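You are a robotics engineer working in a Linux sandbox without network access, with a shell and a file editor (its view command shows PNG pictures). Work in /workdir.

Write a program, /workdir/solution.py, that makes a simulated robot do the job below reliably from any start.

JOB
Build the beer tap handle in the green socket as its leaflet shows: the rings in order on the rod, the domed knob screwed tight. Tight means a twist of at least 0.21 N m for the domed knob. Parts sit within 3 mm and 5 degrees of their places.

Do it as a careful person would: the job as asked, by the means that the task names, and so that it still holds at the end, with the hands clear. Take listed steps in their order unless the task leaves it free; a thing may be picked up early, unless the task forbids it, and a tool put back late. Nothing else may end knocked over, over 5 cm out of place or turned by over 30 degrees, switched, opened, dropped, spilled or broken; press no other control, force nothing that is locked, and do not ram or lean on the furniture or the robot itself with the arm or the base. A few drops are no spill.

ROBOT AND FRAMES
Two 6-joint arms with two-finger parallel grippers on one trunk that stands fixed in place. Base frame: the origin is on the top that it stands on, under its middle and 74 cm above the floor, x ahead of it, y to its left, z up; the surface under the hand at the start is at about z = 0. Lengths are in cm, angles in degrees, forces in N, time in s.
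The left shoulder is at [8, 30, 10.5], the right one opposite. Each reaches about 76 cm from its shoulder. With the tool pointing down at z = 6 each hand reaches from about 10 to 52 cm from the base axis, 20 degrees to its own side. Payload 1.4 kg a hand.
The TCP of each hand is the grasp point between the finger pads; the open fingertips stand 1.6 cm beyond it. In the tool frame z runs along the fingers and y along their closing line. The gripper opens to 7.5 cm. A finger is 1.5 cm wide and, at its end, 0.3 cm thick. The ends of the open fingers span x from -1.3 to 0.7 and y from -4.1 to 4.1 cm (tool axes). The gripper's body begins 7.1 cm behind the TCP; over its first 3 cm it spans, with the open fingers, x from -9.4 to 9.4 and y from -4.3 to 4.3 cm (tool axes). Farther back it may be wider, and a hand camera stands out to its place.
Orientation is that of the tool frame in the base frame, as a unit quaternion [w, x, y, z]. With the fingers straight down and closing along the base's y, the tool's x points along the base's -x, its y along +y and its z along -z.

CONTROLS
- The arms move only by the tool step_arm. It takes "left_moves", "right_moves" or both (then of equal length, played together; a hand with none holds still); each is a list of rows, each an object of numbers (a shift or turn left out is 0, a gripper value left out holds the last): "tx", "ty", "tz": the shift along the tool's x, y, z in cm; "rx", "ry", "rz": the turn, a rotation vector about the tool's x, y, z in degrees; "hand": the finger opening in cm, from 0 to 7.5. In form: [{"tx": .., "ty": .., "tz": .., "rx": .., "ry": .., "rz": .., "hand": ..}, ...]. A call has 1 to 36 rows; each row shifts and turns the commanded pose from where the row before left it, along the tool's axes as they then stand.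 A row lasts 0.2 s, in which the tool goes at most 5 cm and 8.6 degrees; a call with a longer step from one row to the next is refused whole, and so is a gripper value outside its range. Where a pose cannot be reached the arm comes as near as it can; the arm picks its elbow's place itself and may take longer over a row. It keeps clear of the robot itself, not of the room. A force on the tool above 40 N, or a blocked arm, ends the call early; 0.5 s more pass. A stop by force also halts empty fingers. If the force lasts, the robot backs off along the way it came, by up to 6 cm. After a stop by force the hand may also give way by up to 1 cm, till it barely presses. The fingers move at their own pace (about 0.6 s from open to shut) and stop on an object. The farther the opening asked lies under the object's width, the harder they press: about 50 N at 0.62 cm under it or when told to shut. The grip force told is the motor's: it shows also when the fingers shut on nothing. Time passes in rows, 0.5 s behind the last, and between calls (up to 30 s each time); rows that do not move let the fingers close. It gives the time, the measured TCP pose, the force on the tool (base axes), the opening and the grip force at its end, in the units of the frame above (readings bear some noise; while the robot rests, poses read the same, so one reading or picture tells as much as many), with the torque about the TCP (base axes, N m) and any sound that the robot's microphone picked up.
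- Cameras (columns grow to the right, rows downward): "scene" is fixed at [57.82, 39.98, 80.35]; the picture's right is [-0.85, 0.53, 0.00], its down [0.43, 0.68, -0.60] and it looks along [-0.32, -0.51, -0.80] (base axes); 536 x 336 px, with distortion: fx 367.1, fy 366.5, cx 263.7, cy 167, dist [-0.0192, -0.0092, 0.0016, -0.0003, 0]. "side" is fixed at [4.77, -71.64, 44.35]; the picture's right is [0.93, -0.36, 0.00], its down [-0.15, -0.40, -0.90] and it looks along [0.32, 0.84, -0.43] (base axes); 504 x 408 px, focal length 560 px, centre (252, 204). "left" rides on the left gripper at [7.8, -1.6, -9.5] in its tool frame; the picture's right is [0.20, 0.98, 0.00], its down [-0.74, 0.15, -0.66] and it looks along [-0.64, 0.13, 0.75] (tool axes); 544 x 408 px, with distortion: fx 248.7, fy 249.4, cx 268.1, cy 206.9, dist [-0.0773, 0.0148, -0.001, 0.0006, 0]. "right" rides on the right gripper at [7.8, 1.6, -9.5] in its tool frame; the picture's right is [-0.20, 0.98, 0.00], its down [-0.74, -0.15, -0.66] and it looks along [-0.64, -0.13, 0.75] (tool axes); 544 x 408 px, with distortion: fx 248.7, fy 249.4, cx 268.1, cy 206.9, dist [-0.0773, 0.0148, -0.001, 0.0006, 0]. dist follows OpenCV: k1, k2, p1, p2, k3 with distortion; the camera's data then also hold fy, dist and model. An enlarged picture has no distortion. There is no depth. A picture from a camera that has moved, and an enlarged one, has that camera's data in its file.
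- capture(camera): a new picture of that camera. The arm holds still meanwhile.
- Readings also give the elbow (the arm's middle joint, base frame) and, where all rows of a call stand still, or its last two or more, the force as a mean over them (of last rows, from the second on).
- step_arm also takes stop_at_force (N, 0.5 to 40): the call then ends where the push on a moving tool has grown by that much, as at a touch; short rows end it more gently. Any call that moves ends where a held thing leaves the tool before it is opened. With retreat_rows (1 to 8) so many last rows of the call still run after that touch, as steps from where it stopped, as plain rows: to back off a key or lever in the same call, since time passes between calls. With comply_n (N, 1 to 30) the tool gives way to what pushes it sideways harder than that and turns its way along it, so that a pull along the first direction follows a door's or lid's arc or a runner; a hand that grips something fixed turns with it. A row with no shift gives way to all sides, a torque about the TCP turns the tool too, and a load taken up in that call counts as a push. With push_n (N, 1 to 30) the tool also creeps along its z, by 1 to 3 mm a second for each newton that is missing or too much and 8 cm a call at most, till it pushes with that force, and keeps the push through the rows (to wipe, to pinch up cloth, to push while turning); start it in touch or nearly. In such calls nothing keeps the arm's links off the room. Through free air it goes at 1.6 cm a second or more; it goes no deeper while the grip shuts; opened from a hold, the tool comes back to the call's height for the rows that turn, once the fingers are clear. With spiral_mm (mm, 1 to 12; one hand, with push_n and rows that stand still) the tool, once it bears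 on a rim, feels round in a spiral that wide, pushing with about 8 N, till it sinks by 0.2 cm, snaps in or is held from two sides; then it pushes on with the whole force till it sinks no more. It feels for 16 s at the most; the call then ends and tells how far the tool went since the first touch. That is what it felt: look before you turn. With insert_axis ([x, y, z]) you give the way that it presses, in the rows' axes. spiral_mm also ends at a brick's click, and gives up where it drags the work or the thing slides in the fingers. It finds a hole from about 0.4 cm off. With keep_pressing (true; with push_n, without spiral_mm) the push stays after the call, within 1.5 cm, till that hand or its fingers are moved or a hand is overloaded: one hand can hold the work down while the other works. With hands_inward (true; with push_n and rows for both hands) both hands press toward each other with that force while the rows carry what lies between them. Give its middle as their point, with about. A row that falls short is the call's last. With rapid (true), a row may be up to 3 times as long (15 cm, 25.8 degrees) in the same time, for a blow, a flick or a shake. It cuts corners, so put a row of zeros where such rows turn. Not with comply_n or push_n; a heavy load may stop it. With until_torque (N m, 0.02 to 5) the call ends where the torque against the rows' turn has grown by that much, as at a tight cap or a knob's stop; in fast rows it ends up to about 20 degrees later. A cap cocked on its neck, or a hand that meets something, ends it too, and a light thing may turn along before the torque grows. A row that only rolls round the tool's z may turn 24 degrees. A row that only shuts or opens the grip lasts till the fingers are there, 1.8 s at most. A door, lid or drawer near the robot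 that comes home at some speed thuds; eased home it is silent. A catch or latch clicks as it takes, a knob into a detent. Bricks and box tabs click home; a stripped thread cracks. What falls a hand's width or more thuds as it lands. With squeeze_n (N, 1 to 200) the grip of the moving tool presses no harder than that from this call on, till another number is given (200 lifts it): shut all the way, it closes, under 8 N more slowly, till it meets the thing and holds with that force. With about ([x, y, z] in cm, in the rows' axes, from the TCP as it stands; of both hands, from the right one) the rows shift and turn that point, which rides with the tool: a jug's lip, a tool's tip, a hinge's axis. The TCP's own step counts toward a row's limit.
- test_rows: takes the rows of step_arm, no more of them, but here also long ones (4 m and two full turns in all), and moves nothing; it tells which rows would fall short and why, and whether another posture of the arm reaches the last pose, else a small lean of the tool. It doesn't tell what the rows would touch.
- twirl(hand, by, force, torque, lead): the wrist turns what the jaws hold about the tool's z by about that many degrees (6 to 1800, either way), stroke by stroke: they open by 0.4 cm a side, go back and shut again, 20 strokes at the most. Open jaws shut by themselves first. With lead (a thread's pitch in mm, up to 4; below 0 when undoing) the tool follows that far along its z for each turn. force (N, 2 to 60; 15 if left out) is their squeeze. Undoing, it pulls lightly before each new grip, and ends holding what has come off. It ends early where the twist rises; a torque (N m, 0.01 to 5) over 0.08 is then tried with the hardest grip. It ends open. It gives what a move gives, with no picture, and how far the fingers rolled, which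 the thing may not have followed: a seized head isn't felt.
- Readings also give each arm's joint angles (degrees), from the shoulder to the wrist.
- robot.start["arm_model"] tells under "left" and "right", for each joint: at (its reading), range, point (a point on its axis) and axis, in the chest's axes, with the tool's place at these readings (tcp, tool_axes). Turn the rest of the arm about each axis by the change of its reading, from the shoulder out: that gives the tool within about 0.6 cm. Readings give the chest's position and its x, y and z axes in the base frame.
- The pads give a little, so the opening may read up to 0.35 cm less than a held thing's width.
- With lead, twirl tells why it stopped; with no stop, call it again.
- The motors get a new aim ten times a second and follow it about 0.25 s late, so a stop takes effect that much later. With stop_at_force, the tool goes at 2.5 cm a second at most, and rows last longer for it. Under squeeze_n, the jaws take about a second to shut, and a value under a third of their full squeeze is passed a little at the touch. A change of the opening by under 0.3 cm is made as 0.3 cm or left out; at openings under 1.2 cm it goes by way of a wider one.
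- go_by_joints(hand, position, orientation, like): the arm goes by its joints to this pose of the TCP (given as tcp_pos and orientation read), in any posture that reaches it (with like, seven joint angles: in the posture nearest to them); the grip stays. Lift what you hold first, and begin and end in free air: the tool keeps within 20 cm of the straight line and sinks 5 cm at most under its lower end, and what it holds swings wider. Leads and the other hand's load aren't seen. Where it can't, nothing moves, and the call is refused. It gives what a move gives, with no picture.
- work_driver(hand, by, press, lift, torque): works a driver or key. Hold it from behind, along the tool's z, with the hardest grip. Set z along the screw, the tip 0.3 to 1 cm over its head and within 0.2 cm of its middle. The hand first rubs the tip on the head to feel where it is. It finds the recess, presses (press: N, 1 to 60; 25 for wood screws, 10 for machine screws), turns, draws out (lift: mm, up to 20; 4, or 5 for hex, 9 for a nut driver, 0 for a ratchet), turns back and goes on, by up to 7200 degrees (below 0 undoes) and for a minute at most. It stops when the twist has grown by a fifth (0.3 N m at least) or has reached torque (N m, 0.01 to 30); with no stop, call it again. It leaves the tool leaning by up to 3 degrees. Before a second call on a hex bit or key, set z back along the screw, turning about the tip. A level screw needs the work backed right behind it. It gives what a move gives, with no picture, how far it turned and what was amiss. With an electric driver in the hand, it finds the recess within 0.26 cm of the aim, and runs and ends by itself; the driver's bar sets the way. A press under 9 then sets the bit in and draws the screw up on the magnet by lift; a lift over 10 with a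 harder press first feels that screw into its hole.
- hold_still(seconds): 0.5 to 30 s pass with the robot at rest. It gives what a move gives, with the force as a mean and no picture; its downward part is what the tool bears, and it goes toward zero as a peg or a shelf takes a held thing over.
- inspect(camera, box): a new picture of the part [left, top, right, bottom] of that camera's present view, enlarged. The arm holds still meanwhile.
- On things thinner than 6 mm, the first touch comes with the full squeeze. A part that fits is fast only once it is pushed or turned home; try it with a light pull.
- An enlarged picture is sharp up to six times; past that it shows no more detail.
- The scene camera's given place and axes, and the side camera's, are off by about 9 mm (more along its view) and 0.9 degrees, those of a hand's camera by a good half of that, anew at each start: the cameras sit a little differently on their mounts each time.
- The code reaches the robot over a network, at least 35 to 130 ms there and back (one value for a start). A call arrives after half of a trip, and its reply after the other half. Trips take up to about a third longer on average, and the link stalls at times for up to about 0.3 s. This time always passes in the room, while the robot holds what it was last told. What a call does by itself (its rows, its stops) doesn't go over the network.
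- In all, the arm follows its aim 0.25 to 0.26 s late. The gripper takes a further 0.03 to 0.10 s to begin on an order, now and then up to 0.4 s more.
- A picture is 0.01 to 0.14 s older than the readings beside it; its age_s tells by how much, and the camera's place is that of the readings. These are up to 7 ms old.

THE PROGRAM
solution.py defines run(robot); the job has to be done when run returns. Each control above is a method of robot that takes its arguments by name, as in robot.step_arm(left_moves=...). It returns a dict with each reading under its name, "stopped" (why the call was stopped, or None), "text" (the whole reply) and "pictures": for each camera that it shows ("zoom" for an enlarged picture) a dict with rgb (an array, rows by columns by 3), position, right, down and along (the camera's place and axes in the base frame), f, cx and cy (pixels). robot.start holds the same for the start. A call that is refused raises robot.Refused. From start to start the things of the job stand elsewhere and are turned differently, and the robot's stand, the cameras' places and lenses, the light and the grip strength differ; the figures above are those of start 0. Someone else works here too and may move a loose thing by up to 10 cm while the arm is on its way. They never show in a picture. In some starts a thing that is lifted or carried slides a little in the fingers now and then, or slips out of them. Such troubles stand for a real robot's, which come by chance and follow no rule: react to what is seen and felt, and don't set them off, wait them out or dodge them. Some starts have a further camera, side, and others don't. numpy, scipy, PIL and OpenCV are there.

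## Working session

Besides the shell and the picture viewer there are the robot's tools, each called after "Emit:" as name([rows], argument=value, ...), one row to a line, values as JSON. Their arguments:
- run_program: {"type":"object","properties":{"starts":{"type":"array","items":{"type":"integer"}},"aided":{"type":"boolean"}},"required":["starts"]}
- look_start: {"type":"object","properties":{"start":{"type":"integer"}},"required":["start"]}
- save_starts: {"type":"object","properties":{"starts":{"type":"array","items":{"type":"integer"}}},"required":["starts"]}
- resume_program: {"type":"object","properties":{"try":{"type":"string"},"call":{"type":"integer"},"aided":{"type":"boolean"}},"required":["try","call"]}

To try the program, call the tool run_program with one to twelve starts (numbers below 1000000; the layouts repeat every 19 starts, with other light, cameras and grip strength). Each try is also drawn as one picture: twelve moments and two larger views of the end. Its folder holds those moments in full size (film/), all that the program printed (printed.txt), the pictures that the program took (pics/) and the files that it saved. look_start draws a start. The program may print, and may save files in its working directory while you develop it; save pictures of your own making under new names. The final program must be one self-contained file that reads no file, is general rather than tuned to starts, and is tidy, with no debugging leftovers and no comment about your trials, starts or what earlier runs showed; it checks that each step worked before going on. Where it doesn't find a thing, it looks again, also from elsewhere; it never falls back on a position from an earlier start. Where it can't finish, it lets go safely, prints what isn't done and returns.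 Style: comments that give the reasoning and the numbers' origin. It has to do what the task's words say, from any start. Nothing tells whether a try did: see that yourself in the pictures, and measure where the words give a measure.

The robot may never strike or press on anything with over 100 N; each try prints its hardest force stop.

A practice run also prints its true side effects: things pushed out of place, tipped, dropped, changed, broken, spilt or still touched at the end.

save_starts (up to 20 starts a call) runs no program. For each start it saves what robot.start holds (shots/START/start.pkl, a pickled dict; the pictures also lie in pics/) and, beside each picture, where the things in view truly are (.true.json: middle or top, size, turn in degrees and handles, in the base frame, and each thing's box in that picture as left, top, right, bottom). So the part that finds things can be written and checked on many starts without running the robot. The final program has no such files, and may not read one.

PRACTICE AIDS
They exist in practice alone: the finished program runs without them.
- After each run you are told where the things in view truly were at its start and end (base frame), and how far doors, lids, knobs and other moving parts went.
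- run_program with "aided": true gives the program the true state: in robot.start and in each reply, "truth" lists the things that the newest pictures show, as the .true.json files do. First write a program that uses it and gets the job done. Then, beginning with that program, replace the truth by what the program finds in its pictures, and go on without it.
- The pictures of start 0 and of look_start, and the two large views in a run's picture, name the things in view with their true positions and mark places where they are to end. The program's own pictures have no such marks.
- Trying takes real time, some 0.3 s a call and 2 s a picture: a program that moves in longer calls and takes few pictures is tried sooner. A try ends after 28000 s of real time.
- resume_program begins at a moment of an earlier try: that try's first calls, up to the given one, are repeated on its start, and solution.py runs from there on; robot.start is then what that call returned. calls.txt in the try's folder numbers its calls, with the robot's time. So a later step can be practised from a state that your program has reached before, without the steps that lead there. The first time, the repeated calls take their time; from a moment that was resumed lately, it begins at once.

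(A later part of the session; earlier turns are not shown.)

```bash
cd /workdir; cat src/e_room.py src/b_things.py; cat dev/dbg.py
```

```text
# ---------------------------------------------------------------- the room

def shade(colour):
    """Brightness, warmth and greenness of a difference of log colours."""
    red, green, blue = np.moveaxis(colour, -1, 0)
    return np.stack([(red + green + blue) / 3, red - blue, green - (red + blue) / 2], -1)


class TopView:
    """A picture redrawn as a map of a level plane, each place's colour taken against its surroundings."""
    CELL = 0.25
    XS, YS = np.arange(2, 66, CELL), np.arange(-56, 56, CELL)          # a little more than the hands reach

    def __init__(self, view, z, surroundings):
        self.points = grid(self.XS, self.YS, [z]).reshape(len(self.XS), len(self.YS), 3)
        pixels = view.pixels(self.points)
        self.range = np.linalg.norm(self.points - view.pose.p, axis=2)
        self.shown = view.shows(pixels)
        colour = view.sample(pixels)
        nearest = ndimage.distance_transform_edt(~self.shown[::2, ::2], return_distances=False, return_indices=True)
        coarse = np.uint8(90 * (colour[::2, ::2][tuple(nearest)] - 2.9))       # the median filter needs bytes
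        table = cv2.resize(cv2.medianBlur(coarse, 2 * surroundings + 1), self.shown.shape[::-1]) / 90 + 2.9
        self.shade = shade(colour - table)

    def blobs(self, mask, least, most):
        """The points of each patch of mask whose area lies between least and most."""
        labels, count = ndimage.label(ndimage.binary_opening(mask & self.shown))
        areas = np.bincount(labels.ravel()) * self.CELL ** 2
        return [self.points[labels == i] for i in range(1, count + 1) if least < areas[i] < most]

    def spots(self, apart):
        """Places that stand out from the table while the circle at this distance round them does not; best first."""
        contrast = np.float32(np.linalg.norm(self.shade * [1, 1.4, 1.6], axis=2) * self.shown)

        def mean(low, high):
            radius = np.hypot(*np.ogrid[-24:25, -24:25]) * self.CELL
            ring = np.float32((radius >= low) & (radius < high))
            part = cv2.filter2D(np.float32(self.shown), -1, ring / ring.sum())
            return cv2.filter2D(contrast, -1, ring / ring.sum()) / np.maximum(part, 0.01), part

        (inner, inner_shown), (outer, outer_shown) = mean(0, apart - 2.3), mean(apart - 0.5, apart + 0.5)
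        score = (inner - 1.5 * outer) * (inner_shown > 0.9) * (outer_shown > 0.4) * (self.range < 50)
        peaks = (score == ndimage.maximum_filter(score, 15)) & (score > 0.1)
        return self.points[peaks][np.argsort(-score[peaks])]


def new_bars(views, earlier, centre):
    """Middles and directions of bars as long as the rod that the views show and the earlier ones don't; best first."""
    def seen(pictures, points):
        return map(np.array, zip(*[view.bars(points) for view in pictures]))

    def agreement(pictures, points, directions, spare):
        normals, clear, shown = seen(pictures, points)
        votes = np.sort(clear * np.exp(-((normals * directions).sum(-1) / 0.15) ** 2), 0)
        return votes[:-spare].sum(0) / (shown.sum(0) + 1.5)

    def support(points, directions):     # any two pictures agree on some line, so the two best votes do not count
        gain = agreement(views, points, directions, 2) - agreement(earlier, points, directions, 1)
        return gain - 5 * (points[..., 2] < -0.5)

    cells = centre + grid(*[np.arange(-18, 18, 0.5)] * 2, np.arange(0.7, 14, 0.5)).reshape(72, -1, 3)
    # A bar lies in the planes of all pictures, so its direction is the one most nearly square to their normals.
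    normals, clear, _ = seen(views, cells)
    directions = np.linalg.eigh(np.einsum("v...,v...i,v...j->...ij", clear, normals, normals))[1][..., 0]
    best = np.argsort(-support(cells, directions).ravel())[:6000]
    directions = directions.reshape(-1, 1, 3)[best]
    lines = cells.reshape(-1, 1, 3)[best] + np.arange(-16, 16.1, 0.5)[:, None] * directions
    scores = ndimage.uniform_filter1d(support(lines, directions), int(ROD_LENGTH / 0.5), 1, mode="constant")
    middles, scores = lines[np.arange(len(best)), scores.argmax(1)], scores.max(1)
    scores[middles[:, 2] - ROD_LENGTH / 2 * np.abs(directions[:, 0, 2]) > 4.5] = 0     # one end rests on something
    for _ in range(10):
        middle, direction = middles[scores.argmax()], directions[scores.argmax(), 0]
        scores[np.linalg.norm(np.cross(middles - middle, direction), axis=1) < 1.5] = -1
        yield middle, direction


class Room:
    """What the arms have to keep clear of: upright posts for known things, a map of heights for all others."""
    XS, YS, ZS = np.arange(0.0, 72), np.arange(-64.0, 64), np.arange(0.5, 45)      # the map's cells, of 1 cm
    FLOOR = grid(XS, YS, [0]).reshape(len(XS), len(YS), 3)

    def __init__(self, arms):
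        self.posts = {}                  # name: x, y, radius, height
        self.place_robot(arms)
        self.map = None
        self.least_height = TIP_HEIGHT   # till the rod, the kit's tallest thing, is found, the hands keep above it

    def place_robot(self, arms):
        """The arms' bases, and the column 6 cm behind their middle, where the calibration puts them."""
        bases = {arm.name + " base": arm.frames(arm.q)[3][0, 0, :2] for arm in arms}
        self.posts.update({name: (*base, 6, 14) for name, base in bases.items()})
        self.posts["column"] = (*np.mean(list(bases.values()), 0) - [6, 0], 6, 60)

    def distance(self, points, skip=()):
        """From the nearest thing. Unless skipped, the table counts as high enough to cover a part that was moved."""
        x, y, z = np.moveaxis(points, -1, 0)
        least = np.full(z.shape, 20.0) if "table" in skip else z - self.least_height
        if self.map is not None:
            cells = [x - self.XS[0], y - self.YS[0], z - self.ZS[0]]
            least = np.minimum(least, ndimage.map_coordinates(self.map, cells, order=1, mode="nearest"))
        for name, (px, py, radius, height) in self.posts.items():
            if name not in skip:
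                aside, above = np.hypot(x - px, y - py) - radius, z - height
                outside = np.hypot(np.maximum(aside, 0), np.maximum(above, 0))
                least = np.minimum(least, outside + np.minimum(np.maximum(aside, above), 0))
        return least

    def chart(self, views_by_arm, centre):
        """Maps what stands round the work at centre."""
        heights = self.coloured_things(views_by_arm, centre)
        for x, y, radius, _ in self.posts.values():                   # these are known better than the map would tell
            heights[np.linalg.norm(self.FLOOR - [x, y, 0], axis=2) < radius + 2.5] = 0
        heights = np.maximum(heights, self.leaflets(sum(views_by_arm, []), centre))
        far = np.linalg.norm(self.FLOOR - centre, axis=2) > 45        # too poorly seen to go low
        heights[far] = np.maximum(heights[far], 14)
        self.map = ndimage.distance_transform_edt(self.ZS > heights[..., None]) - 0.6

    def coloured_things(self, views_by_arm, centre):
        """Heights of the columns of cells that look unlike the table's grey from wherever they are seen."""
        cells = self.FLOOR.reshape(-1, 1, 3) + np.outer(self.ZS[:16], UP)
        table = centre + grid(np.arange(-16, 9, 2), np.arange(-20, 21, 2), [0])
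        seen, unlike = np.zeros((2, *cells.shape[:2]))
        for views in filter(None, views_by_arm):                      # each camera has its own colour cast
            grey = np.median(np.vstack([v.sample(v.pixels(table))[v.shows(v.pixels(table))] for v in views]), 0)
            for view in views:
                pixels = view.pixels(cells)
                seen += view.shows(pixels)
                unlike += view.shows(pixels) & (np.std(view.sample(pixels) - grey, axis=2) > 0.1)
        heights = np.cumprod((unlike >= 2) & (unlike >= 0.8 * seen), 1).sum(1).reshape(self.FLOOR.shape[:2])
        return np.where(heights >= 5, heights, 0)                     # the hands pass over lower things anyway

    def leaflets(self, views, centre):
        """Heights of the leaflets, which lean back by 30 degrees and are 27 cm tall.

        Strip by strip, a leaflet stands at the distance at which all pictures agree on its print.
        """
        feet, slope = centre[0] + np.arange(2, 24, 0.5), np.tan(np.radians(60))
        points = grid(feet, self.YS, np.arange(2, 24, 0.5)).reshape(len(feet) * len(self.YS), -1, 3)
        points[..., 0] += points[..., 2] / slope
        total, squares, count = np.zeros((3, *points.shape[:2]))
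        for view in views:
            grey, pixels = view.log.mean(2), view.pixels(points)
            detail = np.clip((cv2.GaussianBlur(grey, (0, 0), 1.2) - cv2.GaussianBlur(grey, (0, 0), 5)) / 0.08, -1, 1)
            value = view.sample(pixels, detail) * view.shows(pixels, 8)
            total, squares, count = total + value, squares + value ** 2, count + view.shows(pixels, 8)
        shared, own = (ndimage.uniform_filter1d(a.sum(1).reshape(len(feet), -1), 3, 1)
                       for a in ((total ** 2 - squares) / np.maximum(count - 1, 1), squares * (count > 1)))
        agreement = shared / (own + 3)
        foot = ndimage.median_filter(np.where(agreement.max(0) > 0.55, feet[agreement.argmax(0)], feet[-1] + 4), 5)
        return np.clip((self.XS[:, None] + 0.5 - foot) * slope, 0, 27)

# ---------------------------------------------------------------- the things of the job

@dataclass(frozen=True)
class Kind:
    """A turned part, the right way up."""
    name: str
    wall: tuple       # (radius, height) pairs from the foot up
    bore: float
    colour: tuple     # of its top against the table, in logarithms: brightness, warmth, greenness

    @property
    def height(self):
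        return self.wall[-1][1]

    @property
    def radius(self):
        return max(r for r, _ in self.wall)

    def corners(self, count=48):
        """Points round the wall; the rims are bevelled, which takes 0.4 mm off at each end."""
        return np.vstack([arc(np.clip(z, 0.04, self.height - 0.04) * UP, r, count)[:, :3] for r, z in self.wall])

    def outline(self, eye):
        rows = [silhouette(self.corners(), eye, 64)]
        for (radius, z), outward in ((self.wall[0], -1), (self.wall[-1], 1)):
            if self.bore and (eye[2] - z) * outward > 0:   # a face that the eye sees adds its bore and its near rim
                near = np.arctan2(eye[1], eye[0])
                rows.append(arc(z * UP, self.bore, 20))
                rows.append(arc((z - 0.04 * outward) * UP, radius, 16, near - 1.3, near + 1.3))
        return np.vstack(rows)

    def box(self, margin):
        return grid(*[[-self.radius - margin, self.radius + margin]] * 2, [0, self.height])


# The parts in the leaflet's order. All of the kit's measures and colours are taken from enlarged pictures of it.
RINGS = [Kind("brown foot ring", ((1.25, 0), (1.45, 2.2)), 0.54, (-0.28, 0.38, -0.06)),
         Kind("pale ring", ((1.45, 0), (1.6, 1.6)), 0.54, (0.5, 0.17, 0.02)),
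         Kind("red cone ring", ((1.6, 0), (1.95, 2.4)), 0.54, (-0.13, 0.8, -0.23)),
         Kind("black ring", ((1.95, 0), (2.1, 1.5)), 0.54, (-0.6, -0.02, -0.04)),
         Kind("label barrel", ((2.1, 0), (2.1, 3.0)), 0.54, (0.48, 0.2, 0.03)),
         Kind("oak shoulder ring", ((2.1, 0), (1.6, 1.6)), 0.54, (0.17, 0.58, 0.08))]
KNOB = Kind("domed knob", ((1.6, 0), (1.6, 1.6), (1.48, 2.21), (1.13, 2.73), (0.61, 3.08), (0.01, 3.2)), 0,
            (-0.37, 0.42, -0.07))
PARTS = RINGS + [KNOB]

SOCKET_TOP, PLATE_TOP, PLATE_HALF, HEX_HOLE = 2.36, 0.89, np.array([3.47, 4.47]), 1.117


def hexagon(radius, z):
    return radius * spin(np.arange(7) * 60)[:, :, 0] + z * UP


def rectangle(half, z):
    return np.c_[np.array([(-1, -1), (1, -1), (1, 1), (-1, 1), (-1, -1)]) * half, np.full(5, z)]


def nearest_sides(corners, eye, count):
    """The sides of a level polygon that face the eye most."""
    return sorted(zip(corners[:-1], corners[1:]), key=lambda side: -(side[0] + side[1])[:2] @ eye[:2])[:count]


def socket_outline(eye):
    """The four screw heads, the hex hole's rim and the plate's edges against the table."""
    rows = [arc(centre, 0.355, 12) for centre in grid([-2.5, 2.5], [-3.5, 3.5], [1.0])]
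    rows.append(path(hexagon(HEX_HOLE, SOCKET_TOP), 8))
    for a, b in nearest_sides(rectangle(PLATE_HALF, 0), eye, 4):
        middle = (a + b) / 2
        lift = 0 if (eye - middle) @ middle > 0 else PLATE_TOP * UP    # a near side shows its foot, a far one its top
        rows.append(line(0.9 * a + 0.1 * middle + lift, 0.9 * b + 0.1 * middle + lift, 14))
    return np.vstack(rows)


HOLDER_TOP, HOLDER_FLOOR = 1.97, 0.4


def holder_outline(eye):
    """The block that the rod starts in: its top, the hole's near rim, and its plate's near screws and edges."""
    near = np.arctan2(eye[1], eye[0])
    screws = sorted(rectangle(2.2, 0.48)[:4], key=lambda centre: -centre @ eye)[:3]
    return np.vstack([path(rectangle(2.1, HOLDER_TOP), 10), arc(HOLDER_TOP * UP, 1.19, 14, near - 1.2, near + 1.2),
                      *(arc(centre, 0.355, 10) for centre in screws),
                      *(line(a, b, 12) for a, b in nearest_sides(rectangle(3.0, 0), eye, 2))])


# The rod's radii and heights, from its foot up: hex foot, ferrule, shaft, thread.
HEX_FOOT, FERRULE, FERRULE_TOP, SHAFT, SHAFT_TOP, THREAD, ROD_LENGTH = 1.1, 1.255, 3.0, 0.5, 15.0, 0.4, 16.4
ROD_SEAT = 1.0                                                         # the floor of the socket's hole
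TIP_HEIGHT = ROD_SEAT + ROD_LENGTH
LYING_SLOPE = (FERRULE - THREAD) / (ROD_LENGTH - FERRULE_TOP)          # on the table
LYING_HEIGHT = THREAD + LYING_SLOPE * ROD_LENGTH / 2                   # of its middle
ROD = Kind("core rod", ((SHAFT, 0), (SHAFT, ROD_LENGTH)), 0, ())


def flanks(eye, radius, low, high, count):
    """The two outer edges of a cylinder about the z axis."""
    near, half = np.arctan2(eye[1], eye[0]), np.arccos(min(radius / np.hypot(eye[0], eye[1]), 1))
    sides = [radius * np.array([np.cos(a), np.sin(a), 0]) for a in (near - half, near + half)]
    return np.vstack([line(side + low * UP, side + high * UP, count) for side in sides])


def tip_outline(eye, bare=4.0):
    """The rod's upper end, bare for this length, about the middle of its end face."""
    return np.vstack([flanks(eye, SHAFT, -bare, SHAFT_TOP - ROD_LENGTH, 14), flanks(eye, THREAD, -1.0, -0.2, 8),
                      arc(0 * UP, 0.31, 20)])


def rod_outline(eye):
    """All that shows of the rod while its foot is in a hole."""
    return np.vstack([arc(FERRULE_TOP * UP, FERRULE, 20), flanks(eye, SHAFT, FERRULE_TOP + 1, SHAFT_TOP, 30),
                      flanks(eye, THREAD, ROD_LENGTH - 1, ROD_LENGTH - 0.2, 4), arc(ROD_LENGTH * UP, 0.31, 10)])


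def fallen_outline(eye):
    """The whole rod. However it is rolled, its hex foot looks about 1.03 cm thick to each side."""
    return np.vstack([rod_outline(eye), flanks(eye, FERRULE, 2.1, 2.9, 5), flanks(eye, 1.03, 0.2, 1.8, 6),
                      arc(0 * UP, 1.03, 14)])


def fallen_poses(middle, direction):
    """Poses of a rod that lies roughly along this line, either way round. A low one may rest on ferrule and tip."""
    lines = [(middle, unit(axis + rise * UP)) for rise in (0, -0.13, 0.13) for axis in (direction, -direction)]
    if middle[2] < 2.5:
        lines += [(np.r_[middle[:2], LYING_HEIGHT], unit(spin(turn) @ unit(direction * [1, 1, 0]) - LYING_SLOPE * UP))
                  for turn in (0, -5, 5, 175, 180, 185)]
    shifts = sorted(np.arange(-6, 6.1, 0.5), key=abs)
    return [Pose(point + (shift - ROD_LENGTH / 2) * axis, lean_to(axis)) for point, axis in lines for shift in shifts]


def shank_outline(eye):
    """What shows of the held rod however it is turned: the ferrule's top and the shaft over it."""
    return np.vstack([arc(FERRULE_TOP * UP, FERRULE, 32), flanks(eye, SHAFT, FERRULE_TOP + 0.2, FERRULE_TOP + 5, 14)])


def foot_outline(eye):
    """The lower end of the held rod. The chrome mirrors its surroundings, so only these edges can be trusted."""
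    sides = nearest_sides(hexagon(HEX_FOOT, 0), eye, 3)
    return np.vstack([*(line(a, b, count) for (a, b), count in zip(sides, (12, 12, 6))),
                      *(line(corner, corner + 1.6 * UP, 5) for corner in sides[0]),
                      arc(FERRULE_TOP * UP, FERRULE, 24), flanks(eye, SHAFT, FERRULE_TOP + 0.2, FERRULE_TOP + 3, 8)])


def about(outline, origin):
    """The same outline, about another origin."""
    return lambda eye: outline(eye + origin) - np.r_[origin, 0, 0, 0]

# ======================= development only
import pickle, time, traceback
np.set_printoptions(precision=2,suppress=True,linewidth=170)
LOG=[]; TRUTH={}; NOTE=['']; JOB=[]; LINES=[]; KEEP=[]
_print=print
def log(*a): LINES.append(' '.join(str(x) for x in a))
def print(*a):
    t=f'[{JOB[0].robot.n} {JOB[0].robot.t:.0f}s] '+' '.join(str(x) for x in a); log('>>>',t); KEEP.append(t)
def _truth(r):
    for t in r.get('truth') or []:
        if t['name'] not in('leaflet','pale slat'): TRUTH[t['name']]=t
class Spy:
    def __init__(s,robot): s._r=robot; s.start=robot.start; s.Refused=robot.Refused; s.n=0; s.t=0; _truth(robot.start); s.rod0=TRUTH.get('core rod')
    def __getattr__(s,name):
        f=getattr(s._r,name)
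        def g(**k):
            r=f(**k); s.n+=1; _truth(r); s.t=r.get('time',s.t)
            for key in r:
                if 'sound' in key and r[key]: log('SOUND',s.n,r[key])
            for l in r['text'].split('\n'):
                if 'sound' in l.lower() or 'thud' in l or 'crack' in l: log('SOUND',s.n,l[:150])
            if r.get('stopped'): log('STOP',s.n,r['stopped'])
            return r
        return g
_look=Arm.look
def look(self,points=None):
    v=_look(self,points)
    LOG.append(dict(kind='view',n=self.robot.n,arm=self.name,wide=points is None,q=v.q,pose=(v.pose.p,v.pose.R),tool=(self.tool().p,self.tool().R),f=v.f,c=v.centre,dist=v.dist,rgb=v.rgb,hidden=np.packbits(v.hidden),width=self.width,truth=dict(TRUTH),note=NOTE[0]))
    v.entry=LOG[-1]; v.entry['i']=len(LOG)-1
    return v
Arm.look=look
def dump(job):
    S=None if job.socket is None else (job.socket.p,job.socket.R)
    pickle.dump(dict(log=LOG,socket=S,posts=job.room.posts,map=None if job.room.map is None else np.float16(job.room.map),start={k:v for k,v in job.robot.start.items()},arms={a.name:dict(errors=a.errors,tcp=a.tcp_in_camera,sightings=[(q,p.p,p.R,m) for q,p,m in a.sightings]) for a in job.arms}),open('log.pkl','wb'))
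    open('trace.txt','w').write('\n'.join(LINES)+'\n')
def W(job):
    S0=(np.round((np.array(job.robot.rod0['centre'])-[3,3,0])/5)*5+[3-5.5,3+12,0])*[1,1,0]
    return job.socket@Pose(-S0,EYE)
def trace(self,what,name,view,outline,pose,share,odd=None):
    if odd is not None and share-.04*odd<.45 and len(self.loose)>1 and sys._getframe(2).f_code.co_name!='fetch': return
    view.entry.setdefault('fits',[]).append((what,name,placed(outline,view,pose)[0],(pose.p,pose.R),share)); view.entry['note']=what+' '+name
    txt=f'[{self.robot.n} v{view.entry["i"]} {view.entry["arm"][0]}] {what} {name[:5]} {share:.2f} lean {pose.lean():.1f} yaw {pose.yaw():.0f}'+('' if odd is None else f' odd {odd:.1f}')
    if self.socket is not None: txt+=' at %s'%(pose.p-self.socket.p)
    if TRUTH and self.socket is not None:
        if name in TRUTH and what!='tip':
            t=TRUTH[name]; txt+=' err %s t%d'%(pose(UP*t['size'][2]/2)-W(self)(t['centre']),t['tilt'])
        elif what[:3] in('rod','foo'):
            t=TRUTH['core rod']; mid={'rod':0,'foot':8.2-ROD_GRASP}.get(what,8.2); txt+=' err %s t%d yawerr %.1f'%(pose(mid*UP)-W(self)(t['centre']),t['tilt'],wrap(pose.yaw()-self.socket.yaw()-t['yaw']-90,60))
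    log(txt)
import sys
Finder.trace=trace
def trace_knob(self,h,t): log(f'[{self.robot.n}] knob h {h:.2f} T {t:.2f} F {self.right.force} w {self.right.width}')
Job.trace_knob=trace_knob
_sink=Job.sink
def sink(self,arm,top,start,depth,step,give=.5):
    r=_sink(self,arm,top,start,depth,step,give); log(f'   sink {r:.2f} of {start:.2f}..{depth:.2f} F{arm.force}'); return r
Job.sink=sink
_init=Job.__init__
def init(self,robot): _init(self,robot); JOB.append(self)
Job.__init__=init
def _wrap(name):
    f=getattr(Job,name)
    def g(self,*a,**k):
        log(f'[{self.robot.n} {self.robot.t:.0f}s] -- {name}',*[getattr(x,'name',None) or (round(float(x)) if np.isscalar(x) else '') for x in a]); return f(self,*a,**k)
    setattr(Job,name,g)
for _n in ('calibrate','search','rod_in_holder','find_dropped_rod','study_rod','lift_fallen_rod','take_rod','raise_rod','pick','put_down','recover','chart'): _wrap(_n)
_run=run
def run(robot):
    try: _run(Spy(robot))
    except Exception: KEEP.append(traceback.format_exc()[-700:]); log(traceback.format_exc())
    finally:
        dump(JOB[0]); _print('\n'.join(KEEP),'cpu %.0f'%time.process_time())
```

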